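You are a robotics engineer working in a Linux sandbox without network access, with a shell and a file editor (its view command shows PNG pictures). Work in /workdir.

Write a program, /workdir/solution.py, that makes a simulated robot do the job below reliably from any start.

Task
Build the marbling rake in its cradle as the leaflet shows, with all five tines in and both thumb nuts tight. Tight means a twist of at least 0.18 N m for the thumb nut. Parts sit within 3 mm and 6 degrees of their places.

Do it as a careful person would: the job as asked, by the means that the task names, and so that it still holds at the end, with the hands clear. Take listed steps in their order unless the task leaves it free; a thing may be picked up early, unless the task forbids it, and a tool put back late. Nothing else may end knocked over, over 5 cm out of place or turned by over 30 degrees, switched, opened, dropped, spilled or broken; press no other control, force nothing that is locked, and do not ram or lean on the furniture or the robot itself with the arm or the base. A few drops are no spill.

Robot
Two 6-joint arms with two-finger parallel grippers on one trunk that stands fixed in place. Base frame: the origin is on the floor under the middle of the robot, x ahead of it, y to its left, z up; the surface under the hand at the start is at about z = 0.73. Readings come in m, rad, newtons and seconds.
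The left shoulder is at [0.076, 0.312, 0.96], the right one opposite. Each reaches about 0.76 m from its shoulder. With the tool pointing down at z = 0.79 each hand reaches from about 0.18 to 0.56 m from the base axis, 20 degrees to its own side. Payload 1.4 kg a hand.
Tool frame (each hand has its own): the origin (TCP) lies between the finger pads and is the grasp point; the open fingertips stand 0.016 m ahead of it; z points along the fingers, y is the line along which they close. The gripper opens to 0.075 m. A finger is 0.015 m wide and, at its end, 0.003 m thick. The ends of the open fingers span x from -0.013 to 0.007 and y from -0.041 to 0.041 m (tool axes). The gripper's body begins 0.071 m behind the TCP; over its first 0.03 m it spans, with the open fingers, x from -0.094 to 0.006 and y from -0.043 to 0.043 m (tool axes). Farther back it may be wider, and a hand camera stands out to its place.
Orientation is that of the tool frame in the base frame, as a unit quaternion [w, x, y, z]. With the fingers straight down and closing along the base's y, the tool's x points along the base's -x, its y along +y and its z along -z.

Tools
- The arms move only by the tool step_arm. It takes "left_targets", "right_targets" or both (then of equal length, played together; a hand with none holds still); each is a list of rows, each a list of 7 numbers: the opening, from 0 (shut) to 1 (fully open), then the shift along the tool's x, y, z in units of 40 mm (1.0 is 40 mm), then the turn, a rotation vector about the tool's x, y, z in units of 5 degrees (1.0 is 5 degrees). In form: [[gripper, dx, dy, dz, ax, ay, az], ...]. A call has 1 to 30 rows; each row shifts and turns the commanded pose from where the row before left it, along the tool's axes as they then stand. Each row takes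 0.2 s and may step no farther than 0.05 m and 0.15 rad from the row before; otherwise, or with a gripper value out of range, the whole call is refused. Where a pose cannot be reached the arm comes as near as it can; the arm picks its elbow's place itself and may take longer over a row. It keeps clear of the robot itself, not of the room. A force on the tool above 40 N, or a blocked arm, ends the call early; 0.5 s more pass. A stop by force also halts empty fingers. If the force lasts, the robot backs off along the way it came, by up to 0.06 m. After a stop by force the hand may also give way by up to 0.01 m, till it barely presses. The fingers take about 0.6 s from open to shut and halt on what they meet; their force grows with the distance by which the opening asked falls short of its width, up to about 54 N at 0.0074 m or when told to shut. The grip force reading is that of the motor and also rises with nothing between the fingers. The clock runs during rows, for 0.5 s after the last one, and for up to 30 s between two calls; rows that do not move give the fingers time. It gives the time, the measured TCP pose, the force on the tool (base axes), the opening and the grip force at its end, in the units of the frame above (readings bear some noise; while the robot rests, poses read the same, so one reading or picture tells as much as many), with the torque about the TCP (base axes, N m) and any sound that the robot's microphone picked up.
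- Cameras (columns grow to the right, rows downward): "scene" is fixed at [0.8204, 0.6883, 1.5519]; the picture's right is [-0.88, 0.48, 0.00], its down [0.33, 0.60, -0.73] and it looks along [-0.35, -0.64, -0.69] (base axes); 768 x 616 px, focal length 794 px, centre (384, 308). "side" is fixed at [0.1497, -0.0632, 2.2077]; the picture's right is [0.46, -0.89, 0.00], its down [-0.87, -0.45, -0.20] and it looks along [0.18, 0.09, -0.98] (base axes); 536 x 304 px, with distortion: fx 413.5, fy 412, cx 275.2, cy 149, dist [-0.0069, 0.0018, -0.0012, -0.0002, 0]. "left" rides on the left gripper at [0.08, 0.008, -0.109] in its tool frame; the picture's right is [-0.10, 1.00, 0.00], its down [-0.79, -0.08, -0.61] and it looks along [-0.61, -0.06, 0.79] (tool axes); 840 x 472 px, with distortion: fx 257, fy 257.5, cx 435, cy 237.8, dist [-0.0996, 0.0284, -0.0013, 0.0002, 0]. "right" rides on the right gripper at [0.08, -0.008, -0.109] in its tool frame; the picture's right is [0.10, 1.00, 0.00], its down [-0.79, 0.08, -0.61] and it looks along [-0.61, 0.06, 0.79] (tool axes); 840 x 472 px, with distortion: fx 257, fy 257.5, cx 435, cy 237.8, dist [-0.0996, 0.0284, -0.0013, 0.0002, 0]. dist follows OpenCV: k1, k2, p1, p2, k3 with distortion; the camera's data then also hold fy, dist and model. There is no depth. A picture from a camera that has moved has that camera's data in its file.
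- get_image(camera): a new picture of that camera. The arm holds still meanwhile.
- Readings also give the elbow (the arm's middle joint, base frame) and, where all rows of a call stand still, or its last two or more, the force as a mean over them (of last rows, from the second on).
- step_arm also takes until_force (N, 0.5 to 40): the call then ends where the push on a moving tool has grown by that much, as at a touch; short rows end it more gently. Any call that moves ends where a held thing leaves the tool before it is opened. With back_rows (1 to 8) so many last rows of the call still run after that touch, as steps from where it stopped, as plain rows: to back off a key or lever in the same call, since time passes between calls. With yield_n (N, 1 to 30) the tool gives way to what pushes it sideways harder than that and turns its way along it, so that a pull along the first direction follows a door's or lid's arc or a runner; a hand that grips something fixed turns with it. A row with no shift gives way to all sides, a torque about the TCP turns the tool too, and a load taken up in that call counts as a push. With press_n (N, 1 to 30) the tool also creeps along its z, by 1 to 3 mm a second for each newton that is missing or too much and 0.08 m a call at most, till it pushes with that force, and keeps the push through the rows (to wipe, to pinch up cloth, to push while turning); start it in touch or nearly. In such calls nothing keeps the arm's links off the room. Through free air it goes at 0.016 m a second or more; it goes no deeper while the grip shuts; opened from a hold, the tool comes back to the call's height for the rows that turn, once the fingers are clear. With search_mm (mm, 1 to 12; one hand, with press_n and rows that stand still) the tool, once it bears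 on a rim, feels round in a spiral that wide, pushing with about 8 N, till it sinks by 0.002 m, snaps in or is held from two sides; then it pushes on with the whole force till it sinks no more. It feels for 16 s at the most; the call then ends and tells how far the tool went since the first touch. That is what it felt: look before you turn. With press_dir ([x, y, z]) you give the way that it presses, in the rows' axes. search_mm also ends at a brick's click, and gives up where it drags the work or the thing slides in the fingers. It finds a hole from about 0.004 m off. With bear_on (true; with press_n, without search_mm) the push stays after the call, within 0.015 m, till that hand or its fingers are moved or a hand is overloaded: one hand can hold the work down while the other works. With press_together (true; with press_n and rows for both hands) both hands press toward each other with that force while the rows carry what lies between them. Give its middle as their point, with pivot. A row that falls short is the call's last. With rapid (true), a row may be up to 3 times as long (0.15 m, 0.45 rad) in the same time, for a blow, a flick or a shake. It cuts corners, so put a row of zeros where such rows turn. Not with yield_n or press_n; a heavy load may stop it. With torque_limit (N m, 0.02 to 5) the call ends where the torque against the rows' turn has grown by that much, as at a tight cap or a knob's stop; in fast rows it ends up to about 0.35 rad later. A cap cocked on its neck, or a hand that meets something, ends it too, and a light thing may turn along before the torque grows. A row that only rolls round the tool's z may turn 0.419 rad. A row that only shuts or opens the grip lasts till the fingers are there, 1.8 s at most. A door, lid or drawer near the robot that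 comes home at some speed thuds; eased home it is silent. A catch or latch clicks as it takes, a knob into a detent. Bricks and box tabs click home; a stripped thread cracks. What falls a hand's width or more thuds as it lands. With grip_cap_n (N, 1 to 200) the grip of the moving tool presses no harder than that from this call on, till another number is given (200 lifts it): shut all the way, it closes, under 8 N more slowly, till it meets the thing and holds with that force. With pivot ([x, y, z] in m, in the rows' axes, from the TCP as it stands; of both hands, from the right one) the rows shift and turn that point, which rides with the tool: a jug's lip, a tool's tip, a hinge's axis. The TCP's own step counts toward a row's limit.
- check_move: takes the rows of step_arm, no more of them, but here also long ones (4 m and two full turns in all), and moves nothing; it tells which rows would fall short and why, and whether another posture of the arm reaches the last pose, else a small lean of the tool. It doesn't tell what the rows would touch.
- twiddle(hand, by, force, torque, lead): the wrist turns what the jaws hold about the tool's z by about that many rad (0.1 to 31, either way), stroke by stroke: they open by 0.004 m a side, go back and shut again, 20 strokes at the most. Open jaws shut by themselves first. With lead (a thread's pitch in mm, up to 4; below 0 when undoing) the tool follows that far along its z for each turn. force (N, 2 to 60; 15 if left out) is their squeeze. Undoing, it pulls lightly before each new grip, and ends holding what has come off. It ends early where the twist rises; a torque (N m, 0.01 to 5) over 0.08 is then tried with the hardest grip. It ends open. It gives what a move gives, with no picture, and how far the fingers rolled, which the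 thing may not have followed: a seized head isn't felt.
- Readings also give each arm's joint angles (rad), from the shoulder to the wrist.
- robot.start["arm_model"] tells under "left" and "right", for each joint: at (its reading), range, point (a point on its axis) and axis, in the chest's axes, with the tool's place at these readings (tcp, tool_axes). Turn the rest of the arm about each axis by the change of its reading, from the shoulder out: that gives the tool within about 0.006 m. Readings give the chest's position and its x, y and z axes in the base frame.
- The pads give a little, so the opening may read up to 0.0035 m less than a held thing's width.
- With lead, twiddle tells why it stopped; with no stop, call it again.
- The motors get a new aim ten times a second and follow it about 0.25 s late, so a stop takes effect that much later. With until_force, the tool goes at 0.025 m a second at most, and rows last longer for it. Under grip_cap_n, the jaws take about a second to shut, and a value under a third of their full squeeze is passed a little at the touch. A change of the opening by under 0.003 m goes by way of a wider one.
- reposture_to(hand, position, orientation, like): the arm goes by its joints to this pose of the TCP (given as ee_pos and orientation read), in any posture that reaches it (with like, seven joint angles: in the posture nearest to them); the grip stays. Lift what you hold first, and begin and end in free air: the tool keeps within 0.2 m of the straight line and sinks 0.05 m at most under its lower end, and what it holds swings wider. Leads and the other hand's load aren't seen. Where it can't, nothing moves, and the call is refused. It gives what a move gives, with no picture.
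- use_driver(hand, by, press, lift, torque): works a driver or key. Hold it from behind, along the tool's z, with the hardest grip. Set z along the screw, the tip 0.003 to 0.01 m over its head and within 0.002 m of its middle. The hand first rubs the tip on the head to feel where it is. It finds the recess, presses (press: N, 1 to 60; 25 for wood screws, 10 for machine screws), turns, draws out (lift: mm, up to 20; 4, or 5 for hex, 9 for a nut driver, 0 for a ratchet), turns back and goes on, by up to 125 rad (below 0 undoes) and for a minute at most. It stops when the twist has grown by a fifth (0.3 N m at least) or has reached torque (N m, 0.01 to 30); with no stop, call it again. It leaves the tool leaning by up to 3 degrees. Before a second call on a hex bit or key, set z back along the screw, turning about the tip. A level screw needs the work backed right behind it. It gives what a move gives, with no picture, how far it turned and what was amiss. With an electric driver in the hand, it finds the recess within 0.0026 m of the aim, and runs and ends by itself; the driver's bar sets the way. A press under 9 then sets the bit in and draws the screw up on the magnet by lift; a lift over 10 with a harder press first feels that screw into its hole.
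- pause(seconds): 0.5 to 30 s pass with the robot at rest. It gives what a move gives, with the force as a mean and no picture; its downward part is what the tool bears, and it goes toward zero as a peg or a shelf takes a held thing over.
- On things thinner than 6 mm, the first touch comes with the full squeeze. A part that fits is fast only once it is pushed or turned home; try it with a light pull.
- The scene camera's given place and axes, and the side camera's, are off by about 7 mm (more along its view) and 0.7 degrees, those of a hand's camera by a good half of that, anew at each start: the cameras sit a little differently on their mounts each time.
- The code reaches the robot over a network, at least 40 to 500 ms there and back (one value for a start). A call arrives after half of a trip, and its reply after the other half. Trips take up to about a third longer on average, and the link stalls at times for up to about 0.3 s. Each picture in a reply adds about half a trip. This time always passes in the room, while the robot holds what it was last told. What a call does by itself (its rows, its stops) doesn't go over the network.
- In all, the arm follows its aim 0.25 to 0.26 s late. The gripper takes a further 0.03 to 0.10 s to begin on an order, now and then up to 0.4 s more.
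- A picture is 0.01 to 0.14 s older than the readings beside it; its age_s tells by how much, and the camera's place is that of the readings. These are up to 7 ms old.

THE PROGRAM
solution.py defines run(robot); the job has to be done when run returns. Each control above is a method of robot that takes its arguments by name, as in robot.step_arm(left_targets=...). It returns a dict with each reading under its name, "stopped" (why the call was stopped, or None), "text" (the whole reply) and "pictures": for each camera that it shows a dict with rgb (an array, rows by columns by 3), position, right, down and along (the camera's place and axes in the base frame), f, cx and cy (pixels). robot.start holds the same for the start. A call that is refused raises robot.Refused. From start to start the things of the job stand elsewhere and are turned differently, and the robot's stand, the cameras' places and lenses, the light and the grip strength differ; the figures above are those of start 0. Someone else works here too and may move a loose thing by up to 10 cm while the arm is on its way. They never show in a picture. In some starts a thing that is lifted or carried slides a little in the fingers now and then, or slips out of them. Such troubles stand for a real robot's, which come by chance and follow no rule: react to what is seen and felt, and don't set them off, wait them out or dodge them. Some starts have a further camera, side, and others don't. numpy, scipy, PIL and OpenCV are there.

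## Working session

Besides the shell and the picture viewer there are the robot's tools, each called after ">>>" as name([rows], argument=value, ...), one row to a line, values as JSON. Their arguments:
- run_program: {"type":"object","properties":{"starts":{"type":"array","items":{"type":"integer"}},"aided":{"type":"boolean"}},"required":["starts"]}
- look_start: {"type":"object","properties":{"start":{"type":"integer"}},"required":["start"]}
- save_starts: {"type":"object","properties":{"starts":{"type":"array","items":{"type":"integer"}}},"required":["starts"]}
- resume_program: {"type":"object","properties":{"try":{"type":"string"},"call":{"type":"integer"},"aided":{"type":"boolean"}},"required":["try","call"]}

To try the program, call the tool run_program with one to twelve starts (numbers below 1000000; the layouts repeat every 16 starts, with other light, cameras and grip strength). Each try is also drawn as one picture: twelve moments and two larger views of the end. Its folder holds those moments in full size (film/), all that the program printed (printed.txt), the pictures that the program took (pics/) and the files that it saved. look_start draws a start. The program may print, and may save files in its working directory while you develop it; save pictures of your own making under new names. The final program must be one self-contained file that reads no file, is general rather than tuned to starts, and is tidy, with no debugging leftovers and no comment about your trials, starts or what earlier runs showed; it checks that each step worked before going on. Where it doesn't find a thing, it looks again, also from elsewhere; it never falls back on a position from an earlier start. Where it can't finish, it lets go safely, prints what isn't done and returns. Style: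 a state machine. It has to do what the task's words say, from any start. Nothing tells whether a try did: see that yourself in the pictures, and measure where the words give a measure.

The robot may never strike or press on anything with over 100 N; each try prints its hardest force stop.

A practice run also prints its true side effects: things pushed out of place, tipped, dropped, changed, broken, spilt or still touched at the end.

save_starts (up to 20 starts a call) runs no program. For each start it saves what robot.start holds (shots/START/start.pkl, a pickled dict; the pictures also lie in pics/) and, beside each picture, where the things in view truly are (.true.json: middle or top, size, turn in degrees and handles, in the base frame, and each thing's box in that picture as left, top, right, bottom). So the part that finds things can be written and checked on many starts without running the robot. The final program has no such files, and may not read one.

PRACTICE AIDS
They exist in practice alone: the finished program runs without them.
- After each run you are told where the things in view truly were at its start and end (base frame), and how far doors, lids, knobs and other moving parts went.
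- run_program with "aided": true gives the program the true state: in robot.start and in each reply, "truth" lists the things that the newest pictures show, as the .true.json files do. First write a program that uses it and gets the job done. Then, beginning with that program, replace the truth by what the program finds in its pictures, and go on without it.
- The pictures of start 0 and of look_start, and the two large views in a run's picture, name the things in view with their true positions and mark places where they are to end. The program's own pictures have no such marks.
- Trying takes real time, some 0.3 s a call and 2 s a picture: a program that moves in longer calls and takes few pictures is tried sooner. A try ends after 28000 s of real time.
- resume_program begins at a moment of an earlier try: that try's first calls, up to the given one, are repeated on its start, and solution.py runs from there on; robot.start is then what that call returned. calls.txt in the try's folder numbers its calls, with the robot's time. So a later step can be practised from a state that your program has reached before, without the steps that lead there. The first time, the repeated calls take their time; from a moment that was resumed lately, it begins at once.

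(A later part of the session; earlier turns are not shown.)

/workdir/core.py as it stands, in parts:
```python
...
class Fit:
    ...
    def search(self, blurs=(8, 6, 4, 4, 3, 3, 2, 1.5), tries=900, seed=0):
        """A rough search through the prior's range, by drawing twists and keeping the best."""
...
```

>>> run_program(starts=[0,1,2,4,5,6,7,9,10,12,13,14])

```text
start 0: the program ran to its end; ended at 478 s after 221 calls; force stops 0; side effects: none; picture: runs/025_start0/film.png
truly, at the start (base frame, m): round tine middle [0.52, 0.22, 0.775], turned -90.0 degrees; round tine middle [0.52, 0.165, 0.775], turned -90.0 degrees; round tine middle [0.52, -0.22, 0.775], turned -90.0 degrees; flat tine middle [0.58, 0.195, 0.775], turned -90.0 degrees; flat tine middle [0.52, -0.165, 0.775], turned -90.0 degrees; handle bar middle [0.708, 0.154, 0.765], turned 96.0 degrees; thumb nut middle [0.47, 0.301, 0.738], turned 100.0 degrees; thumb nut middle [0.51, -0.082, 0.749], turned -36.0 degrees; orange poured coaster middle [0.575, -0.54, 0.734], turned -93.0 degrees; purple poured coaster middle [0.565, 0.545, 0.734], turned -86.0 degrees
truly, at the end (base frame, m): round tine middle [0.52, 0.22, 0.775], turned -90.0 degrees; round tine middle [0.52, 0.165, 0.775], turned -90.0 degrees; round tine middle [0.698, 0.029, 0.746], turned -177.0 degrees; flat tine middle [0.554, 0.027, 0.777], turned -90.0 degrees; flat tine middle [0.52, -0.165, 0.775], turned -90.0 degrees; handle bar middle [0.708, 0.154, 0.765], turned 96.0 degrees; thumb nut middle [0.47, 0.301, 0.738], turned 100.0 degrees; thumb nut middle [0.51, -0.082, 0.749], turned -35.0 degrees; purple poured coaster middle [0.565, 0.545, 0.734], turned -86.0 degrees; orange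 poured coaster middle [0.575, -0.54, 0.734], turned -93.0 degrees
no hand can take it
Setback: the round tine lies where no hand can take it
Setback: the round tine lies where no hand can take it
Setback: the round tine lies where no hand can take it
Setback: the round tine lies where no hand can take it
Setback: the round tine lies where no hand can take it
Setback: the round tine lies where no hand can take it
Not done: a round tine is not in its place; a round tine is not in its place; a round tine is not in its place; a flat tine is not in its place; a han  calls 221 time 885

start 1: the program ran to its end; ended at 559 s after 181 calls; force stops 0; side effects: none; picture: runs/025_start1/film.png
truly, at the start (base frame, m): round tine middle [0.47, 0.22, 0.775], turned -90.0 degrees; round tine middle [0.47, 0.165, 0.775], turned -90.0 degrees; round tine middle [0.47, -0.22, 0.775], turned -90.0 degrees; flat tine middle [0.53, 0.195, 0.775], turned -90.0 degrees; flat tine middle [0.47, -0.165, 0.775], turned -90.0 degrees; handle bar middle [0.582, 0.034, 0.765], turned 75.0 degrees; thumb nut middle [0.405, 0.202, 0.743], turned 62.0 degrees; thumb nut middle [0.653, -0.055, 0.749], turned -38.0 degrees; purple poured coaster middle [0.515, 0.545, 0.734], turned -86.0 degrees; orange poured coaster middle [0.525, -0.54, 0.734], turned -93.0 degrees
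truly, at the end (base frame, m): round tine middle [0.469, 0.203, 0.746], turned 106.0 degrees; round tine middle [0.47, 0.165, 0.775], turned -90.0 degrees; round tine middle [0.47, -0.22, 0.775], turned -90.0 degrees; flat tine middle [0.53, 0.195, 0.775], turned -90.0 degrees; flat tine middle [0.47, -0.165, 0.775], turned -90.0 degrees; handle bar middle [0.582, 0.034, 0.765], turned 75.0 degrees; thumb nut middle [0.405, 0.202, 0.743], turned 62.0 degrees; thumb nut middle [0.653, -0.055, 0.749], turned -38.0 degrees; purple poured coaster middle [0.515, 0.545, 0.734], turned -86.0 degrees; orange poured coaster middle [0.525, -0.54, 0.734], turned -93.0 degrees
no hand can take it
Setback: the round tine lies where no hand can take it
Setback: the round tine lies where no hand can take it
Setback: the round tine lies where no hand can take it
Setback: the round tine lies where no hand can take it
Setback: the round tine lies where no hand can take it
Setback: the round tine lies where no hand can take it
Not done: a round tine is not in its place; a round tine is not in its place; a round tine is not in its place; a flat tine is not in its place; a fla  calls 181 time 1013

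start 2: the program ran to its end; ended at 501 s after 265 calls; force stops 0; side effects: none; picture: runs/025_start2/film.png
truly, at the start (base frame, m): round tine middle [0.47, 0.17, 0.775], turned -90.0 degrees; round tine middle [0.47, 0.115, 0.775], turned -90.0 degrees; round tine middle [0.47, -0.27, 0.775], turned -90.0 degrees; flat tine middle [0.53, 0.145, 0.775], turned -90.0 degrees; flat tine middle [0.47, -0.215, 0.775], turned -90.0 degrees; handle bar middle [0.615, -0.05, 0.765], turned -90.0 degrees; thumb nut middle [0.438, -0.119, 0.749], turned 86.0 degrees; thumb nut middle [0.537, -0.013, 0.749], turned -120.0 degrees; rake head middle [0.505, -0.05, 0.804], turned -90.0 degrees; purple poured coaster middle [0.515, 0.495, 0.734], turned -86.0 degrees; rake parts board middle [0.54, -0.05, 0.761], turned -90.0 degrees
truly, at the end (base frame, m): round tine middle [0.47, 0.17, 0.775], turned -90.0 degrees; round tine middle [0.47, 0.115, 0.775], turned -90.0 degrees; round tine middle [0.505, -0.101, 0.777], turned -39.0 degrees; flat tine middle [0.53, 0.145, 0.775], turned -90.0 degrees; flat tine middle [0.505, -0.076, 0.777], turned -90.0 degrees; handle bar middle [0.29, -0.105, 0.742], turned -90.0 degrees; thumb nut middle [0.438, -0.119, 0.749], turned 86.0 degrees; thumb nut middle [0.458, -0.009, 0.749], turned -9.0 degrees; purple poured coaster middle [0.515, 0.495, 0.734], turned -86.0 degrees; orange poured coaster middle [0.525, -0.59, 0.734], turned -93.0 degrees
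 down as it is held
Setback: the handle bar lies where no hand can take it
Setback: the handle bar lies where no hand can take it
Setback: the handle bar lies where no hand can take it
Setback: the handle bar lies where no hand can take it
Setback: the handle bar lies where no hand can take it
Setback: the handle bar lies where no hand can take it
Not done: a round tine is not in its place; a round tine is not in its place; a flat tine is not in its place; a handle bar is not in its place; a thu  calls 265 time 995

start 4: the program ran to its end; ended at 699 s after 283 calls; force stops 0; side effects: none; picture: runs/025_start4/film.png
truly, at the start (base frame, m): round tine middle [0.47, 0.27, 0.775], turned -90.0 degrees; round tine middle [0.47, 0.215, 0.775], turned -90.0 degrees; round tine middle [0.47, -0.17, 0.775], turned -90.0 degrees; flat tine middle [0.53, 0.245, 0.775], turned -90.0 degrees; flat tine middle [0.47, -0.115, 0.775], turned -90.0 degrees; handle bar middle [0.597, -0.215, 0.765], turned -84.0 degrees; thumb nut middle [0.468, 0.35, 0.738], turned -46.0 degrees; thumb nut middle [0.445, 0.173, 0.749], turned 41.0 degrees; orange poured coaster middle [0.525, -0.49, 0.734], turned -93.0 degrees; purple poured coaster middle [0.515, 0.595, 0.734], turned -86.0 degrees
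truly, at the end (base frame, m): round tine middle [0.47, 0.27, 0.775], turned -90.0 degrees; round tine middle [0.492, 0.186, 0.746], turned -89.0 degrees; round tine middle [0.47, -0.17, 0.775], turned -90.0 degrees; flat tine middle [0.53, 0.245, 0.775], turned -90.0 degrees; flat tine middle [0.505, 0.025, 0.777], turned -90.0 degrees; handle bar middle [0.597, -0.215, 0.765], turned -84.0 degrees; thumb nut middle [0.468, 0.35, 0.738], turned -46.0 degrees; thumb nut middle [0.443, 0.173, 0.749], turned 40.0 degrees; orange poured coaster middle [0.525, -0.49, 0.734], turned -93.0 degrees; purple poured coaster middle [0.515, 0.595, 0.734], turned -86.0 degrees; rake head middle [0.505, 0.05, 0.804], turned -90.0 degrees
no hand can take it
Setback: the round tine lies where no hand can take it
Setback: the round tine lies where no hand can take it
Setback: the round tine lies where no hand can take it
Setback: the round tine lies where no hand can take it
Setback: the round tine lies where no hand can take it
Setback: the round tine lies where no hand can take it
Not done: a round tine is not in its place; a round tine is not in its place; a round tine is not in its place; a flat tine is not in its place; a han  calls 283 time 1303

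start 5: the program ran to its end; ended at 427 s after 238 calls; force stops 0; side effects: rk handle is still touched; picture: runs/025_start5/film.png
truly, at the start (base frame, m): round tine middle [0.47, 0.07, 0.775], turned -90.0 degrees; round tine middle [0.47, 0.015, 0.775], turned -90.0 degrees; round tine middle [0.47, -0.37, 0.775], turned -90.0 degrees; flat tine middle [0.53, 0.045, 0.775], turned -90.0 degrees; flat tine middle [0.47, -0.315, 0.775], turned -90.0 degrees; handle bar middle [0.604, -0.38, 0.765], turned 99.0 degrees; thumb nut middle [0.526, -0.018, 0.749], turned 50.0 degrees; thumb nut middle [0.442, -0.102, 0.749], turned 135.0 degrees; rake head middle [0.505, -0.15, 0.804], turned -90.0 degrees; purple poured coaster middle [0.515, 0.395, 0.734], turned -86.0 degrees; rake parts board middle [0.54, -0.15, 0.761], turned -90.0 degrees
truly, at the end (base frame, m): round tine middle [0.47, 0.07, 0.775], turned -90.0 degrees; round tine middle [0.505, -0.151, 0.777], turned 80.0 degrees; round tine middle [0.47, -0.37, 0.775], turned -90.0 degrees; flat tine middle [0.505, -0.124, 0.777], turned -90.0 degrees; flat tine middle [0.47, -0.315, 0.775], turned -90.0 degrees; handle bar middle [0.591, -0.378, 0.82], turned 98.0 degrees; thumb nut middle [0.526, -0.018, 0.749], turned 50.0 degrees; thumb nut middle [0.442, -0.102, 0.749], turned 135.0 degrees; rake head middle [0.505, -0.151, 0.804], turned -90.0 degrees; rake parts board middle [0.54, -0.15, 0.761], turned -90.0 degrees; rake leaflet middle [0.803, -0.204, 0.863], turned -92.0 degrees; purple poured coaster middle [0.515, 0.395, 0.734], turned -86.0 degrees; orange poured coaster middle [0.525, -0.69, 0.734], turned -93.0 degrees; blue poured coaster middle [0.685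, -0.7, 0.734], turned -84.0 degrees; red poured coaster middle [0.845, -0.685, 0.734], turned -95.0 degrees
Setback: the right arm did not get there: dropped on purpose
Setback: the right arm did not get there: dropped on purpose
Setback: the right arm did not get there: dropped on purpose
 e 2242, in main
    DropJob(robot).run()
    ~~~~~~~~~~~~~~~~~~^^
  File "solution.py", line 1886, in run
    state = getattr(self, state.name.lower())()
  File "solution.py", line 2238, in carry
    raise RuntimeError('dev limit: handle in hand again')
RuntimeError: dev limit: handle in hand again
 calls 238 time 815

start 6: the program ran to its end; ended at 833 s after 283 calls; force stops 0; side effects: none; picture: runs/025_start6/film.png
truly, at the start (base frame, m): round tine middle [0.52, 0.22, 0.775], turned -90.0 degrees; round tine middle [0.52, 0.165, 0.775], turned -90.0 degrees; round tine middle [0.52, -0.22, 0.775], turned -90.0 degrees; flat tine middle [0.58, 0.195, 0.775], turned -90.0 degrees; flat tine middle [0.52, -0.165, 0.775], turned -90.0 degrees; handle bar middle [0.629, -0.126, 0.765], turned 178.0 degrees; thumb nut middle [0.471, 0.187, 0.749], turned -21.0 degrees; thumb nut middle [0.454, -0.008, 0.741], turned -82.0 degrees; rake head middle [0.555, 0.0, 0.804], turned -90.0 degrees; purple poured coaster middle [0.565, 0.545, 0.734], turned -86.0 degrees; rake parts board middle [0.59, 0.0, 0.761], turned -90.0 degrees
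truly, at the end (base frame, m): round tine middle [0.52, 0.22, 0.775], turned -90.0 degrees; round tine middle [0.52, 0.165, 0.775], turned -90.0 degrees; round tine middle [0.52, -0.22, 0.775], turned -90.0 degrees; flat tine middle [0.561, 0.161, 0.748], turned -88.0 degrees; flat tine middle [0.52, -0.165, 0.775], turned -90.0 degrees; handle bar middle [0.629, -0.126, 0.765], turned 178.0 degrees; thumb nut middle [0.471, 0.187, 0.749], turned -21.0 degrees; thumb nut middle [0.454, -0.008, 0.741], turned -82.0 degrees; purple poured coaster middle [0.565, 0.545, 0.734], turned -86.0 degrees; orange poured coaster middle [0.575, -0.54, 0.734], turned -93.0 degrees
where no hand can take it
Setback: the flat tine lies where no hand can take it
Setback: the flat tine lies where no hand can take it
Setback: the flat tine lies where no hand can take it
Setback: the flat tine lies where no hand can take it
Setback: the flat tine lies where no hand can take it
Setback: the flat tine lies where no hand can take it
Not done: a round tine is not in its place; a round tine is not in its place; a round tine is not in its place; a flat tine is not in its place; a fla  calls 283 time 1453

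start 7: the program ran to its end; ended at 288 s after 117 calls; force stops 0; side effects: none; picture: runs/025_start7/film.png
truly, at the start (base frame, m): round tine middle [0.47, 0.12, 0.775], turned -90.0 degrees; round tine middle [0.47, 0.065, 0.775], turned -90.0 degrees; round tine middle [0.47, -0.32, 0.775], turned -90.0 degrees; flat tine middle [0.53, 0.095, 0.775], turned -90.0 degrees; flat tine middle [0.47, -0.265, 0.775], turned -90.0 degrees; handle bar middle [0.626, -0.085, 0.765], turned -56.0 degrees; thumb nut middle [0.606, 0.168, 0.749], turned -171.0 degrees; thumb nut middle [0.402, -0.023, 0.742], turned 98.0 degrees; rake head middle [0.505, -0.1, 0.804], turned -90.0 degrees; purple poured coaster middle [0.515, 0.445, 0.734], turned -86.0 degrees; rake parts board middle [0.54, -0.1, 0.761], turned -90.0 degrees
truly, at the end (base frame, m): round tine middle [0.47, 0.12, 0.775], turned -90.0 degrees; round tine middle [0.47, 0.065, 0.775], turned -90.0 degrees; round tine middle [0.505, -0.265, 0.746], turned -159.0 degrees; flat tine middle [0.53, 0.095, 0.775], turned -90.0 degrees; flat tine middle [0.47, -0.265, 0.775], turned -90.0 degrees; handle bar middle [0.626, -0.085, 0.765], turned -56.0 degrees; thumb nut middle [0.606, 0.168, 0.749], turned -171.0 degrees; thumb nut middle [0.402, -0.023, 0.742], turned 98.0 degrees; purple poured coaster middle [0.515, 0.445, 0.734], turned -86.0 degrees; rake head middle [0.505, -0.1, 0.804], turned -90.0 degrees; orange poured coaster middle [0.525, -0.64, 0.734], turned -93.0 degrees
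no hand can take it
Setback: the round tine lies where no hand can take it
Setback: the round tine lies where no hand can take it
Setback: the round tine lies where no hand can take it
Setback: the round tine lies where no hand can take it
Setback: the round tine lies where no hand can take it
Setback: the round tine lies where no hand can take it
Not done: a round tine is not in its place; a round tine is not in its place; a round tine is not in its place; a flat tine is not in its place; a fla  calls 117 time 527

start 9: the program ran to its end; ended at 594 s after 277 calls; force stops 0; side effects: rk handle is still touched; picture: runs/025_start9/film.png
truly, at the start (base frame, m): round tine middle [0.52, 0.22, 0.775], turned -90.0 degrees; round tine middle [0.52, 0.165, 0.775], turned -90.0 degrees; round tine middle [0.52, -0.22, 0.775], turned -90.0 degrees; flat tine middle [0.58, 0.195, 0.775], turned -90.0 degrees; flat tine middle [0.52, -0.165, 0.775], turned -90.0 degrees; handle bar middle [0.663, -0.057, 0.765], turned -107.0 degrees; thumb nut middle [0.441, 0.051, 0.738], turned 68.0 degrees; thumb nut middle [0.474, -0.055, 0.749], turned -130.0 degrees; rake head middle [0.555, 0.0, 0.804], turned -90.0 degrees; purple poured coaster middle [0.565, 0.545, 0.734], turned -86.0 degrees; rake parts board middle [0.59, 0.0, 0.761], turned -90.0 degrees
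truly, at the end (base frame, m): round tine middle [0.555, -0.052, 0.777], turned 149.0 degrees; flat tine middle [0.58, 0.195, 0.775], turned -90.0 degrees; flat tine middle [0.556, -0.027, 0.777], turned -90.0 degrees; handle bar middle [0.42, -0.194, 0.816], turned -107.0 degrees; thumb nut middle [0.556, 0.078, 0.835], turned 166.0 degrees; thumb nut middle [0.474, -0.055, 0.749], turned -130.0 degrees; rake head middle [0.556, 0.0, 0.804], turned -90.0 degrees; rake parts board middle [0.59, 0.0, 0.761], turned -90.0 degrees; orange poured coaster middle [0.575, -0.54, 0.734], turned -93.0 degrees; purple poured coaster middle [0.565, 0.545, 0.734], turned -86.0 degrees
Setback: the right arm did not get there: dropped on purpose
Setback: the right arm did not get there: dropped on purpose
Setback: the left arm did not get there: dropped on purpose
Setback: the right arm finds no free way
Setback: a thumb nut is nowhere to be seen
Setback: the right arm did not get there: dropped on purpose
 e 2242, in main
    DropJob(robot).run()
    ~~~~~~~~~~~~~~~~~~^^
  File "solution.py", line 1886, in run
    state = getattr(self, state.name.lower())()
  File "solution.py", line 2238, in carry
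    raise RuntimeError('dev limit: handle in hand again')
RuntimeError: dev limit: handle in hand again
 calls 277 time 1141

start 10: the program ran to its end; ended at 603 s after 270 calls; force stops 0; side effects: none; picture: runs/025_start10/film.png
truly, at the start (base frame, m): round tine middle [0.47, 0.12, 0.775], turned -90.0 degrees; round tine middle [0.47, 0.065, 0.775], turned -90.0 degrees; round tine middle [0.47, -0.32, 0.775], turned -90.0 degrees; flat tine middle [0.53, 0.095, 0.775], turned -90.0 degrees; flat tine middle [0.47, -0.265, 0.775], turned -90.0 degrees; handle bar middle [0.372, -0.018, 0.761], turned -49.0 degrees; thumb nut middle [0.588, 0.16, 0.749], turned -109.0 degrees; thumb nut middle [0.615, -0.246, 0.749], turned 60.0 degrees; rake head middle [0.505, -0.1, 0.804], turned -90.0 degrees; purple poured coaster middle [0.515, 0.445, 0.734], turned -86.0 degrees; rake parts board middle [0.54, -0.1, 0.761], turned -90.0 degrees
truly, at the end (base frame, m): round tine middle [0.47, 0.12, 0.775], turned -90.0 degrees; round tine middle [0.47, 0.065, 0.775], turned -90.0 degrees; round tine middle [0.506, -0.152, 0.777], turned 31.0 degrees; flat tine middle [0.53, 0.095, 0.775], turned -90.0 degrees; flat tine middle [0.48, -0.123, 0.748], turned -90.0 degrees; handle bar middle [0.372, -0.018, 0.761], turned -49.0 degrees; thumb nut middle [0.588, 0.16, 0.749], turned -110.0 degrees; thumb nut middle [0.616, -0.246, 0.749], turned 61.0 degrees; purple poured coaster middle [0.515, 0.445, 0.734], turned -86.0 degrees; rake head middle [0.505, -0.1, 0.804], turned -90.0 degrees; orange poured coaster middle [0.525, -0.64, 0.734], turned -93.0 degrees
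where no hand can take it
Setback: the flat tine lies where no hand can take it
Setback: the flat tine lies where no hand can take it
Setback: the flat tine lies where no hand can take it
Setback: the flat tine lies where no hand can take it
Setback: the flat tine lies where no hand can take it
Setback: the flat tine lies where no hand can take it
Not done: a round tine is not in its place; a round tine is not in its place; a flat tine is not in its place; a flat tine is not in its place; a hand  calls 270 time 1100

start 12: the program ran to its end; ended at 1087 s after 383 calls; force stops 0; side effects: rk blade0 is still touched; picture: runs/025_start12/film.png
truly, at the start (base frame, m): round tine middle [0.52, 0.22, 0.775], turned -90.0 degrees; round tine middle [0.52, 0.165, 0.775], turned -90.0 degrees; round tine middle [0.52, -0.22, 0.775], turned -90.0 degrees; flat tine middle [0.58, 0.195, 0.775], turned -90.0 degrees; flat tine middle [0.52, -0.165, 0.775], turned -90.0 degrees; handle bar middle [0.638, -0.109, 0.765], turned -99.0 degrees; thumb nut middle [0.617, 0.137, 0.749], turned 140.0 degrees; thumb nut middle [0.555, -0.298, 0.738], turned -50.0 degrees; purple poured coaster middle [0.565, 0.545, 0.734], turned -86.0 degrees; orange poured coaster middle [0.575, -0.54, 0.734], turned -93.0 degrees
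truly, at the end (base frame, m): round tine middle [0.555, 0.052, 0.777], turned 13.0 degrees; round tine middle [0.52, -0.22, 0.775], turned -90.0 degrees; flat tine middle [0.305, -0.108, 0.735], turned -30.0 degrees; flat tine middle [0.52, -0.165, 0.775], turned -90.0 degrees; handle bar middle [0.638, -0.109, 0.765], turned -99.0 degrees; thumb nut middle [0.617, 0.137, 0.749], turned 140.0 degrees; thumb nut middle [0.555, -0.298, 0.738], turned -50.0 degrees; rake head middle [0.555, 0.0, 0.804], turned -90.0 degrees; rake parts board middle [0.59, 0.0, 0.761], turned -90.0 degrees; purple poured coaster middle [0.565, 0.545, 0.734], turned -86.0 degrees
Setback: the left arm did not get there: dropped on purpose
Setback: a round tine is nowhere to be seen
Setback: a round tine is nowhere to be seen
Setback: a round tine is nowhere to be seen
Setback: a round tine is nowhere to be seen
Setback: the round tine lies otherwise than it seemed
Setback: the left arm did not get there: dropped on purpose
 ets": rows[first:first + 30]}, **options)
  File "solution.py", line 2171, in g
    if len(CALLS) > CALL_LIMIT or _time.time() - T0 > TIME_LIMIT: raise RuntimeError('dev limit')
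                                                                  ^^^^^^^^^^^^^^^^^^^^^^^^^^^^^^^
RuntimeError: dev limit
 calls 383 time 1900

start 13: the program ran to its end; ended at 1120 s after 305 calls; force stops 0; side effects: none; picture: runs/025_start13/film.png
truly, at the start (base frame, m): round tine middle [0.47, 0.17, 0.775], turned -90.0 degrees; round tine middle [0.47, 0.115, 0.775], turned -90.0 degrees; round tine middle [0.47, -0.27, 0.775], turned -90.0 degrees; flat tine middle [0.53, 0.145, 0.775], turned -90.0 degrees; flat tine middle [0.47, -0.215, 0.775], turned -90.0 degrees; handle bar middle [0.37, -0.088, 0.761], turned 55.0 degrees; thumb nut middle [0.562, 0.102, 0.749], turned 47.0 degrees; thumb nut middle [0.527, -0.288, 0.749], turned 120.0 degrees; purple poured coaster middle [0.515, 0.495, 0.734], turned -86.0 degrees; orange poured coaster middle [0.525, -0.59, 0.734], turned -93.0 degrees
truly, at the end (base frame, m): round tine middle [0.47, 0.17, 0.775], turned -90.0 degrees; round tine middle [0.47, 0.115, 0.775], turned -90.0 degrees; round tine middle [0.47, -0.27, 0.775], turned -90.0 degrees; flat tine middle [0.505, 0.159, 0.748], turned -126.0 degrees; flat tine middle [0.47, -0.215, 0.775], turned -90.0 degrees; handle bar middle [0.37, -0.088, 0.761], turned 55.0 degrees; thumb nut middle [0.562, 0.102, 0.749], turned 47.0 degrees; thumb nut middle [0.527, -0.288, 0.749], turned 120.0 degrees; purple poured coaster middle [0.515, 0.495, 0.734], turned -86.0 degrees; orange poured coaster middle [0.525, -0.59, 0.734], turned -93.0 degrees
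Setback: the left arm did not get there: dropped on purpose
Setback: the flat tine lies where no hand can take it
Setback: a flat tine is nowhere to be seen
Setback: a flat tine is nowhere to be seen
Setback: the flat tine lies where no hand can take it
Setback: a flat tine is nowhere to be seen
Setback: a flat tine is nowhere to be seen
Setback: a flat tine is nowhere to be seen
 ets": rows[first:first + 30]}, **options)
  File "solution.py", line 2171, in g
    if len(CALLS) > CALL_LIMIT or _time.time() - T0 > TIME_LIMIT: raise RuntimeError('dev limit')
                                                                  ^^^^^^^^^^^^^^^^^^^^^^^^^^^^^^^
RuntimeError: dev limit
 calls 305 time 1911

start 14: the program ran to its end; ended at 507 s after 282 calls; force stops 0; side effects: rk handle is still touched; picture: runs/025_start14/film.png
truly, at the start (base frame, m): round tine middle [0.47, 0.17, 0.775], turned -90.0 degrees; round tine middle [0.47, 0.115, 0.775], turned -90.0 degrees; round tine middle [0.47, -0.27, 0.775], turned -90.0 degrees; flat tine middle [0.53, 0.145, 0.775], turned -90.0 degrees; flat tine middle [0.47, -0.215, 0.775], turned -90.0 degrees; handle bar middle [0.638, -0.293, 0.765], turned 67.0 degrees; thumb nut middle [0.482, 0.251, 0.738], turned -133.0 degrees; thumb nut middle [0.376, -0.095, 0.738], turned 89.0 degrees; rake head middle [0.505, -0.05, 0.804], turned -90.0 degrees; purple poured coaster middle [0.515, 0.495, 0.734], turned -86.0 degrees; rake parts board middle [0.54, -0.05, 0.761], turned -90.0 degrees
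truly, at the end (base frame, m): round tine middle [0.505, 0.001, 0.777], turned -145.0 degrees; round tine middle [0.47, 0.115, 0.775], turned -90.0 degrees; round tine middle [0.47, -0.27, 0.775], turned -90.0 degrees; flat tine middle [0.53, 0.145, 0.775], turned -90.0 degrees; flat tine middle [0.505, -0.076, 0.777], turned -92.0 degrees; handle bar middle [0.612, -0.254, 0.825], turned 70.0 degrees; thumb nut middle [0.482, 0.251, 0.738], turned -133.0 degrees; thumb nut middle [0.505, -0.128, 0.834], turned 50.0 degrees; rake head middle [0.505, -0.05, 0.804], turned -90.0 degrees; rake parts board middle [0.54, -0.05, 0.761], turned -90.0 degrees; rake leaflet middle [0.806, 0.028, 0.863], turned -91.0 degrees; purple poured coaster middle [0.515, 0.495, 0.734], turned -86.0 degrees; orange poured coaster middle [0.525, -0.59, 0.734], turned -93.0 degrees; blue poured coaster middle [0.685, -0.6, 0.734], turned -84.0 degrees; red poured coaster middle [0.845, -0.585, 0.734], turned -95.0 degrees
Setback: the right arm did not get there: dropped on purpose
Setback: the left arm did not get there: dropped on purpose
Setback: the right arm did not get there: dropped on purpose
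Setback: the right arm did not get there: dropped on purpose
 e 2242, in main
    DropJob(robot).run()
    ~~~~~~~~~~~~~~~~~~^^
  File "solution.py", line 1886, in run
    state = getattr(self, state.name.lower())()
  File "solution.py", line 2238, in carry
    raise RuntimeError('dev limit: handle in hand again')
RuntimeError: dev limit: handle in hand again
 calls 282 time 992
```

```bash
cd /workdir; for s in 0 4 8 9; do grep -n -B4 -m1 "left the tool" runs/022_start$s/dev.txt | cut -c1-200; echo; done; grep -c SLID runs/02[345]*/dev.txt | grep -v ":0" | tr '\n' ' '; ls runs | wc -l
```

```text
642-   down to=-7.0 off=[ 5.5 -2.4  2.2]
643-301 l bring_to_seat c1251 0.71  [-0.3  0.4 -2. ] held 0.84/62  [ 0.  -0.   0.  -0.3  2.1 -0.2]
644-Setback: the thumb nut does not go into its place
645-== RECOVER thumb nut c1251 t2724
646:   STOP step_arm stopped in row 5 (left hand): the held thing left the tool; the commanded pose is now the measured one

451-165 r gauge c833 0.89  [ 1.8 -1.7 -0.2] 
452-   gauge support=0.84 count=67 reckoned=-0.09 change=0.4 rake=[-0.2 -0.3  0.   0.1  0.1  0. ]
453-166 r gauge c837 0.86  [-0.9  0.7  0.4] 
454-   gauge support=0.79 count=71 reckoned=0.33 change=-0.04 rake=[-0.1 -0.3  0.   0.2  0.1  0.9]
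455:   STOP step_arm stopped in row 19 (right hand): the held thing left the tool; the commanded pose is now the measured one

654-250 r gauge c1223 0.88  [-0.1  0.5  0.1] 
655-   gauge support=0.81 count=70 reckoned=-0.08 change=0.01 rake=[-0.   0.6 -0.  -0.   0.  -3. ]
656-251 r gauge c1227 0.85  [ 0.  -1.2 -1.2] 
657-   gauge support=0.75 count=73 reckoned=-0.09 change=0.08 rake=[ 0.1  0.6 -0.  -0.3  0.  -2.6]
658:   STOP step_arm stopped in row 2 (right hand): the held thing left the tool; the commanded pose is now the measured one

513-   gauge support=0.74 count=68 reckoned=0.29 change=-0.01 rake=[ 0.4 -0.5  0.   0.2 -0.2 -7.1]
514-196 l gauge c916 0.69  [-0.8 -2.3 -0. ] 
515-   gauge support=0.76 count=76 reckoned=0.31 change=-0.05 rake=[ 0.4 -0.5  0.   0.2 -0.2 -7.1]
516-   STOP step_arm stopped in row 3 (left hand): the torque grew by the amount asked; the commanded pose is now the measured one
517:-2:0.65 1:0.00 2:-0.03 3:-0.08 4:-0.12 6:-0.17 7:-0.14 -3:0.16 -5:0.15 -8:0.51 -10:0.73 -13:0.75 -18:0.18 -21:0.15 -23:0.39    STOP step_arm stopped in row 2 (left hand): the held thing left the t

runs/024_start33/dev.txt:1 runs/024_start37/dev.txt:1 runs/024_start43/dev.txt:1 runs/024_start45/dev.txt:1 runs/025_start0/dev.txt:1 runs/025_start12/dev.txt:1 runs/025_start14/dev.txt:1 79
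```

```bash
cd /workdir && for s in 0 1 2 4 5 6 7 9 10 12 13 14; do echo "## $s"; grep -E "DROPPED|exact|plan|Setback: [^t]|no hand|REFIT|neither" runs/025_start$s/dev.txt | sed -n '/DROPPED/,$p' | sed 's/ fitting=.*//; s/   */ /g; s/Setback: //; s/part=//;s/support/s/;s/count/c/;s/ near.*//' | cut -c1-100 | awk '!/no hand/ || ++n<2' | head -14; done
```

```text
## 0
 DROPPED at row 14 of 18 [0.5362, 0.0282, 0.9297]
 exact kind=flat score=0.9 at=[-84.8 36.6 747. ] tilt=84 s=0.89 c=107 n=2
 plan flat tine worth=0.22 arm=left g=12 heading=3 lean=45 side=-4
 plan flat tine worth=0.86 arm=right g=52 heading=90 lean=24 side=0
 REFITTED flat
 plan round tine worth=0.96 arm=right g=44 heading=0 lean=40 side=0
 DROPPED at row 13 of 17 [0.535, -0.0559, 0.9244]
 exact kind=round score=0.89 at=[140.3 10.7 747.9] tilt=82 s=0.81 c=104 n=2
the round tine lies where no hand can take it
 exact kind=round score=0.92 at=[140.2 10.5 747.8] tilt=84 s=0.75 c=122 n=2
 exact kind=round score=0.89 at=[139.9 10.8 747.5] tilt=84 s=0.9 c=102 n=2
 exact kind=round score=0.85 at=[140.2 11.1 747.9] tilt=84 s=0.84 c=118 n=2
 exact kind=round score=0.89 at=[139.9 10.7 747.2] tilt=83 s=0.78 c=109 n=2
 exact kind=round score=0.88 at=[140.3 10.5 747.4] tilt=82 s=0.81 c=102 n=2
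## 1
 DROPPED at row 5 of 17 [0.4591, 0.1931, 0.9307]
 exact kind=round score=1.02 at=[-17.4 205. 748.1] tilt=83 s=0.78 c=99 n=2
the round tine lies where no hand can take it
 exact kind=round score=1.07 at=[ -5.1 205.2 747.3] tilt=86 s=0.51 c=100 n=2
 exact kind=round score=1.21 at=[-17.7 205.8 748.4] tilt=85 s=0.68 c=134 n=3
 exact kind=round score=0.99 at=[ -5.6 205.8 747.9] tilt=82 s=0.65 c=81 n=2
 exact kind=round score=1.16 at=[ -4.4 206.4 749.2] tilt=95 s=0.56 c=149 n=3
a round tine is nowhere to be seen
 exact kind=round score=1.1 at=[ -5.4 205. 746.3] tilt=83 s=0.64 c=71 n=2
 exact kind=round score=1.2 at=[-17.4 204.8 747.6] tilt=85 s=0.74 c=149 n=3
 exact kind=round score=1.05 at=[-11.6 208.7 754.4] tilt=150 s=0.68 c=62 n=2
 exact kind=round score=1.14 at=[ -5.1 205.1 746.4] tilt=87 s=0.61 c=133 n=3
 exact kind=round score=0.92 at=[-17.6 204.7 747.6] tilt=83 s=0.7 c=103 n=2
 exact kind=round score=1.01 at=[-17.7 205. 748. ] tilt=84 s=0.74 c=90 n=2
## 2
 DROPPED at row 21 of 21 [0.5041, -0.0946, 0.8836]
 exact kind=round score=1.3 at=[ 10. -100. 797.4] tilt=79 s=0.77 c=79 n=2
 plan round tine worth=0.9 arm=right g=46 heading=-88 lean=35 side=-6
 REFITTED round
 plan flat tine worth=0.91 arm=right g=54 heading=0 lean=65 side=0
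 DROPPED at row 12 of 16 [0.4904, -0.0791, 0.9224]
 exact kind=flat score=0.55 at=[-62.2 -26. 749. ] tilt=87 s=0.9 c=142 n=2
 plan flat tine worth=0.59 arm=right g=104 heading=148 lean=42 side=3
 REFITTED flat
 plan handle bar worth=0.87 arm=right g=26 heading=0 lean=39 side=0
 DROPPED at row 9 of 16 [0.5193, -0.0503, 0.9038]
 exact kind=handle score=0.8 at=[119.1 -13.1 756.4] tilt=98 s=0.87 c=352 n=2
 plan handle bar worth=0.01 arm=left g=45 heading=-10 lean=48 side=0
the handle bar can be neither fitted nor laid down as it is held
## 4
 DROPPED at row 5 of 19 [0.4527, -0.1046, 0.9277]
 exact kind=flat score=0.89 at=[-117.2 -154.2 737.7] tilt=85 s=0.8 c=113 n=2
 plan flat tine worth=0.86 arm=right g=52 heading=101 lean=25 side=0
 REFITTED flat
 plan round tine worth=0.96 arm=left g=40 heading=0 lean=30 side=0
 DROPPED at row 8 of 20 [0.4773, 0.1634, 0.8978]
 exact kind=round score=1.04 at=[-31.6 134.8 746. ] tilt=84 s=0.76 c=58 n=1
the round tine lies where no hand can take it
 exact kind=round score=1.04 at=[-30.8 134.7 746.5] tilt=92 s=0.79 c=69 n=1
 exact kind=round score=1.17 at=[-31.5 134.6 748.6] tilt=85 s=0.64 c=97 n=2
 exact kind=round score=1.36 at=[-31.4 135. 748.6] tilt=86 s=0.57 c=128 n=3
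 exact kind=round score=0.68 at=[-31.4 135. 748.5] tilt=86 s=0.57 c=128 n=3
a round tine is nowhere to be seen
 exact kind=round score=1.03 at=[-31. 134.9 747. ] tilt=87 s=0.69 c=69 n=1
## 5
 DROPPED at row 9 of 15 [0.4903, -0.1234, 0.9128]
 exact kind=round score=1.13 at=[109.7 -1. 748.5] tilt=82 s=0.74 c=106 n=2
 plan round tine worth=0.27 arm=right g=8 heading=-11 lean=35 side=17
 REFITTED round
 plan flat tine worth=0.97 arm=right g=44 heading=0 lean=40 side=0
 DROPPED at row 17 of 19 [0.4914, -0.1229, 0.9018]
 exact kind=flat score=1.08 at=[ 94. 22.6 746.6] tilt=83 s=0.83 c=133 n=2
 plan flat tine worth=0.23 arm=right g=4 heading=63 lean=23 side=-2
 plan flat tine worth=0.88 arm=right g=52 heading=-60 lean=24 side=0
 REFITTED flat
 plan handle bar worth=1.39 arm=right g=24 heading=9 lean=29 side=0
 DROPPED at row 2 of 18 [0.5916, -0.3812, 0.8616]
 exact kind=handle score=1.18 at=[ 88.4 -227.7 741. ] tilt=0 s=0.84 c=433 n=2
 plan handle bar worth=0.9 arm=right g=96 heading=-82 lean=50 side=0
## 6
 DROPPED at row 7 of 18 [0.5547, 0.1326, 0.9391]
 exact kind=flat score=0.59 at=[ -8.7 19. 789.6] tilt=81 s=0.36 c=69 n=2
 exact kind=flat score=0.73 at=[ -0.9 -34.2 806.3] tilt=82 s=0.22 c=359 n=3
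 exact kind=flat score=0.82 at=[ -8.4 -37.7 795.4] tilt=88 s=0.22 c=218 n=3
a flat tine is nowhere to be seen
 exact kind=flat score=1.02 at=[ 0.8 190.2 747.8] tilt=90 s=0.59 c=51 n=1
 exact kind=flat score=1.28 at=[ 7.9 179.5 749.7] tilt=91 s=0.65 c=145 n=2
the flat tine lies where no hand can take it
 exact kind=flat score=0.68 at=[ 4.7 176. 762.2] tilt=81 s=0.85 c=65 n=1
 exact kind=flat score=0.65 at=[ 4.9 179.9 749.3] tilt=87 s=0.85 c=117 n=2
 exact kind=flat score=1.12 at=[ 7.3 179.9 749.7] tilt=86 s=0.8 c=120 n=2
 exact kind=flat score=1.23 at=[ 5.3 179.9 748.9] tilt=87 s=0.91 c=195 n=2
 exact kind=flat score=0.95 at=[ 7.3 179.3 750. ] tilt=91 s=0.75 c=73 n=1
 exact kind=flat score=0.99 at=[ 5.7 179.2 747.7] tilt=87 s=0.95 c=59 n=1
## 7
 DROPPED at row 12 of 22 [0.4864, -0.1796, 0.9105]
 exact kind=round score=1.02 at=[ -13. -137.4 747.3] tilt=85 s=0.59 c=70 n=1
 exact kind=round score=1.16 at=[ -7.7 -148.4 747.4] tilt=80 s=0.71 c=99 n=2
the round tine lies where no hand can take it
 exact kind=round score=1.03 at=[ -12.8 -137.5 746.8] tilt=84 s=0.44 c=73 n=1
 exact kind=round score=1.16 at=[ -8. -148.7 748.2] tilt=82 s=0.78 c=110 n=2
 exact kind=round score=1.04 at=[ -19. -143. 755.5] tilt=151 s=0.6 c=45 n=1
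 exact kind=round score=1.17 at=[ -7.9 -148.9 748. ] tilt=85 s=0.81 c=125 n=2
 exact kind=round score=0.98 at=[ -7.9 -148.7 747.9] tilt=84 s=0.83 c=82 n=1
 exact kind=round score=1.0 at=[ -8. -147.6 746.6] tilt=85 s=0.68 c=92 n=1
 exact kind=round score=1.2 at=[ -7.8 -148.6 747.8] tilt=84 s=0.7 c=128 n=2
 exact kind=round score=1.06 at=[ -7.8 -149.1 747.5] tilt=82 s=0.81 c=57 n=1
 exact kind=round score=1.07 at=[ -7. -150. 745.2] tilt=82 s=0.91 c=44 n=1
 exact kind=round score=1.04 at=[ -6.4 -149.3 746.8] tilt=89 s=0.92 c=37 n=1
## 9
 DROPPED at row 17 of 18 [0.5494, -0.0257, 0.8841]
 exact kind=flat score=1.13 at=[ -0.2 -25.5 795.3] tilt=0 s=0.88 c=41 n=1
 REFITTED flat
 plan round tine worth=0.89 arm=right g=56 heading=0 lean=70 side=0
 DROPPED at row 8 of 17 [0.5385, -0.1306, 0.9197]
 exact kind=round score=1.04 at=[ -46.1 -127.3 746.5] tilt=82 s=0.93 c=54 n=1
 plan round tine worth=0.59 arm=right g=14 heading=-28 lean=47 side=-6
 REFITTED round
 plan thumb nut worth=1.0 arm=left g=84 heading=2 lean=31 side=0
 DROPPED at row 12 of 16 [0.5435, 0.0863, 0.897]
 exact kind=nut score=0.9 at=[-362.4 -84.2 834.6] tilt=73 s=0.53 c=58 n=1
 exact kind=nut score=1.04 at=[-363.4 -66.8 859.4] tilt=87 s=0.18 c=152 n=2
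 exact kind=nut score=1.07 at=[-373.4 -161.4 829.5] tilt=70 s=0.25 c=178 n=3
 exact kind=nut score=0.98 at=[-356. -70.4 828.7] tilt=21 s=0.32 c=70 n=1
## 10
 DROPPED at row 11 of 22 [0.488, -0.1908, 0.9102]
 exact kind=round score=1.11 at=[ 71. -148.4 748.1] tilt=81 s=0.71 c=59 n=1
 plan round tine worth=0.41 arm=right g=0 heading=-37 lean=12 side=4
 plan round tine worth=0.87 arm=right g=48 heading=120 lean=34 side=0
 REFITTED round
 plan flat tine worth=0.97 arm=right g=44 heading=0 lean=40 side=0
 DROPPED at row 8 of 15 [0.4754, -0.1604, 0.9333]
 exact kind=flat score=0.59 at=[ 4.4 23.4 784.3] tilt=26 s=0.5 c=53 n=2
 exact kind=flat score=0.79 at=[ -7.8 33.9 794. ] tilt=92 s=0.42 c=186 n=3
 exact kind=flat score=0.83 at=[-25.6 -5.2 748.9] tilt=88 s=0.93 c=157 n=2
the flat tine lies where no hand can take it
 exact kind=flat score=0.87 at=[-23.9 -2.8 747.8] tilt=79 s=0.62 c=110 n=1
 exact kind=flat score=1.01 at=[-25.4 -4.7 749.4] tilt=88 s=0.87 c=199 n=2
 exact kind=flat score=0.7 at=[-25.5 -6. 749.2] tilt=92 s=0.88 c=95 n=1
## 12
 DROPPED at row 6 of 20 [0.5137, 0.1808, 0.9187]
 exact kind=round score=0.82 at=[-71.4 180.1 748.5] tilt=89 s=0.57 c=120 n=3
 exact kind=round score=0.89 at=[-70.9 179.5 749.5] tilt=95 s=0.52 c=132 n=3
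a round tine is nowhere to be seen
 exact kind=round score=0.71 at=[-72.1 180.3 748.3] tilt=79 s=0.59 c=146 n=3
 exact kind=round score=0.97 at=[-71.4 180.4 748.9] tilt=87 s=0.47 c=182 n=3
a round tine is nowhere to be seen
 exact kind=round score=0.76 at=[-71.7 180.7 749.1] tilt=84 s=0.49 c=115 n=3
 exact kind=round score=0.94 at=[-71.1 180.5 748.6] tilt=91 s=0.5 c=153 n=3
a round tine is nowhere to be seen
 exact kind=round score=0.76 at=[-71.4 179.7 748.4] tilt=84 s=0.47 c=116 n=3
 exact kind=round score=0.9 at=[-71.4 180.2 747.9] tilt=85 s=0.56 c=145 n=3
a round tine is nowhere to be seen
 exact kind=round score=0.93 at=[-71.8 180.7 748.7] tilt=80 s=0.62 c=88 n=2
## 13
 DROPPED at row 3 of 17 [0.5103, 0.1548, 0.9155]
 exact kind=flat score=0.92 at=[-10.2 194.1 748.8] tilt=87 s=0.95 c=190 n=3
the flat tine lies where no hand can take it
a flat tine is nowhere to be seen
a flat tine is nowhere to be seen
 exact kind=flat score=0.82 at=[ -9.9 194. 748.7] tilt=88 s=0.94 c=109 n=2
a flat tine is nowhere to be seen
a flat tine is nowhere to be seen
a flat tine is nowhere to be seen
## 14
 DROPPED at row 14 of 15 [0.4999, -0.0677, 0.8951]
 exact kind=flat score=0.65 at=[-50.2 -13.8 749. ] tilt=89 s=0.95 c=121 n=2
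 plan flat tine worth=0.43 arm=right g=70 heading=7 lean=49 side=-1
 REFITTED flat
 plan round tine worth=0.96 arm=left g=44 heading=0 lean=40 side=0
 DROPPED at row 11 of 18 [0.4771, 0.0168, 0.9443]
 exact kind=round score=1.12 at=[ 73.6 23.6 748.4] tilt=83 s=0.78 c=117 n=2
 plan round tine worth=0.29 arm=left g=8 heading=-37 lean=34 side=-7
 REFITTED round
 plan thumb nut worth=1.0 arm=right g=84 heading=-5 lean=30 side=1
 DROPPED at row 14 of 14 [0.5033, -0.1224, 0.8766]
 exact kind=nut score=1.31 at=[-107.2 -72.6 752. ] tilt=151 s=0.8 c=89 n=1
 plan thumb nut worth=0.12 arm=left g=20 heading=-154 lean=26 side=13
 plan thumb nut worth=0.86 arm=left g=94 heading=-120 lean=35 side=0
```

```bash
cd /workdir && for r in 024_start33 024_start37 024_start43 024_start45 025_start0 025_start12 025_start14; do echo "## $r"; grep -B2 -A1 SLID runs/$r/dev.txt | cut -c1-140; done; python - <<'E'
import re,glob,numpy as np
# changes of the in-hand pose between two looks
for f in sorted(glob.glob('runs/02[45]*/dev.txt')):
    for l in open(f):
        m=re.search(r'held ([\d.]+)/(\d+) (SLID)? ?\[(.*)\]',l)
        if m:
            v=np.array(m.group(4).split(),float)
            if (np.linalg.norm(v[:3])>1.3 or np.linalg.norm(v[3:])>35) and not m.group(3): print(f[5:16],l.strip()[:130])
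E
```

```text
## 024_start33
   carry seat=1.0 rest=0.7
== FIT handle bar c206 t641
84 l bring_to_seat c208 0.84  [0.3 0.  1.7] held 0.73/370 SLID [ -1.9  -0.1  -1.6   4.8 -20.1   1.1]
85 l align c210 0.84  [-0.1 -0.  -0.2] held 0.73/369  [ 0.1  0.1  0.1  1.1  5.  -0.7]
## 024_start37
75 r bring_to_seat c194 0.96  [ 0.1 -0.5 -0.3] held 0.80/57  [ 0.   0.  -0.  -0.1  0.3  0.1]
76 r align c196 0.95  [-1.  -0.7 -1.7] held 0.83/57  [-0.   0.1 -0.  -3.6 -0.4  2.2]
77 r align c199 0.94  [1.9 1.  2.4] held 0.88/54 SLID [ -0.6  -0.1   0.8   1.5 -93.   -0.8]
78 r align c204 0.94  [-0.7 -0.5 -0.9] held 0.80/54  [ 0.1  0.1 -0.  -0.2  1.3  0.2]
## 024_start43
35 l take c88 0.75  [ 0.   0.2 -0. ] 
     measure round 0.95/20 [  0.5  -0.3   0.1   1.5 -16.5   0. ] z 793.4
36 l measure_grip c90 0.87  [-0.7 -0.  -0.5] held 0.64/69 SLID [ 5.9 -0.2  4.9 11.7 14.9 -8.3]
   grip was=0.6376811861991882 now=[0.62, 0.65] change=[ 0.6  0.1 -0.5  1.2  2.7 -6.1]
## 024_start45
103 l take c255 0.81  [1.1 2.7 0.1] 
     measure nut 0.68/30 [ 0.5  0.3  0.   3.3  9.4 -0.2] z 742.2
104 l measure_grip c257 0.83  [-0.5 -0.6 -0.5] held 0.88/56 SLID [ -1.5   2.2   1.8   2.  -30.1   1.5]
== CARRY thumb nut c257 t684
## 025_start0
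32 l lay_down c85 0.85  [1.  0.6 0.7] held 0.81/16  [ 0.5 -0.   0.3 -0.1 -1.3  0.1]
33 l align c87 0.84  [-0.1  0.1  0.1] held 0.65/17  [ 0.2  0.   0.1 -0.  -0.4  0.1]
34 l lay_down c89 0.87  [-0.  -0.   0.5] held 0.89/19 SLID [ 0.9  0.  -1.9  0.9 24.5 -1.4]
   laid at=[ 0.3  1.6  0.8 19.7 -2.6  0.7]
## 025_start12
   carry seat=0.0 rest=0.45
== LAY_DOWN flat tine c364 t1846
138 l lay_down c366 0.83  [ 0.2 -0.9  1.3] held 0.89/19 SLID [ 1.3  0.1 -0.  -0.  77.3  0.3]
139 l align c368 0.94  [ 0.2  0.3 -0.2] held 0.89/19  [-0.   0.  -0.   0.3  0.5 -0.4]
## 025_start14
56 l let_down c149 0.90  [-0.1 -0.3  0.1] held 0.54/24  [-0.  -0.1  0.   0.6 -0.   0.7]
   down to=-15.0 farther=0.0 off=[  0.1   0.9 -13.7]
57 l let_down c151 0.90  [ 0.1 -0.1 -0. ] held 0.90/10 SLID [  -1.4   -0.2    1.    -0.3 -112.1   -0.9]
   down to=-52.5 farther=0.0 off=[ -5.   -2.5 -48.7]
```

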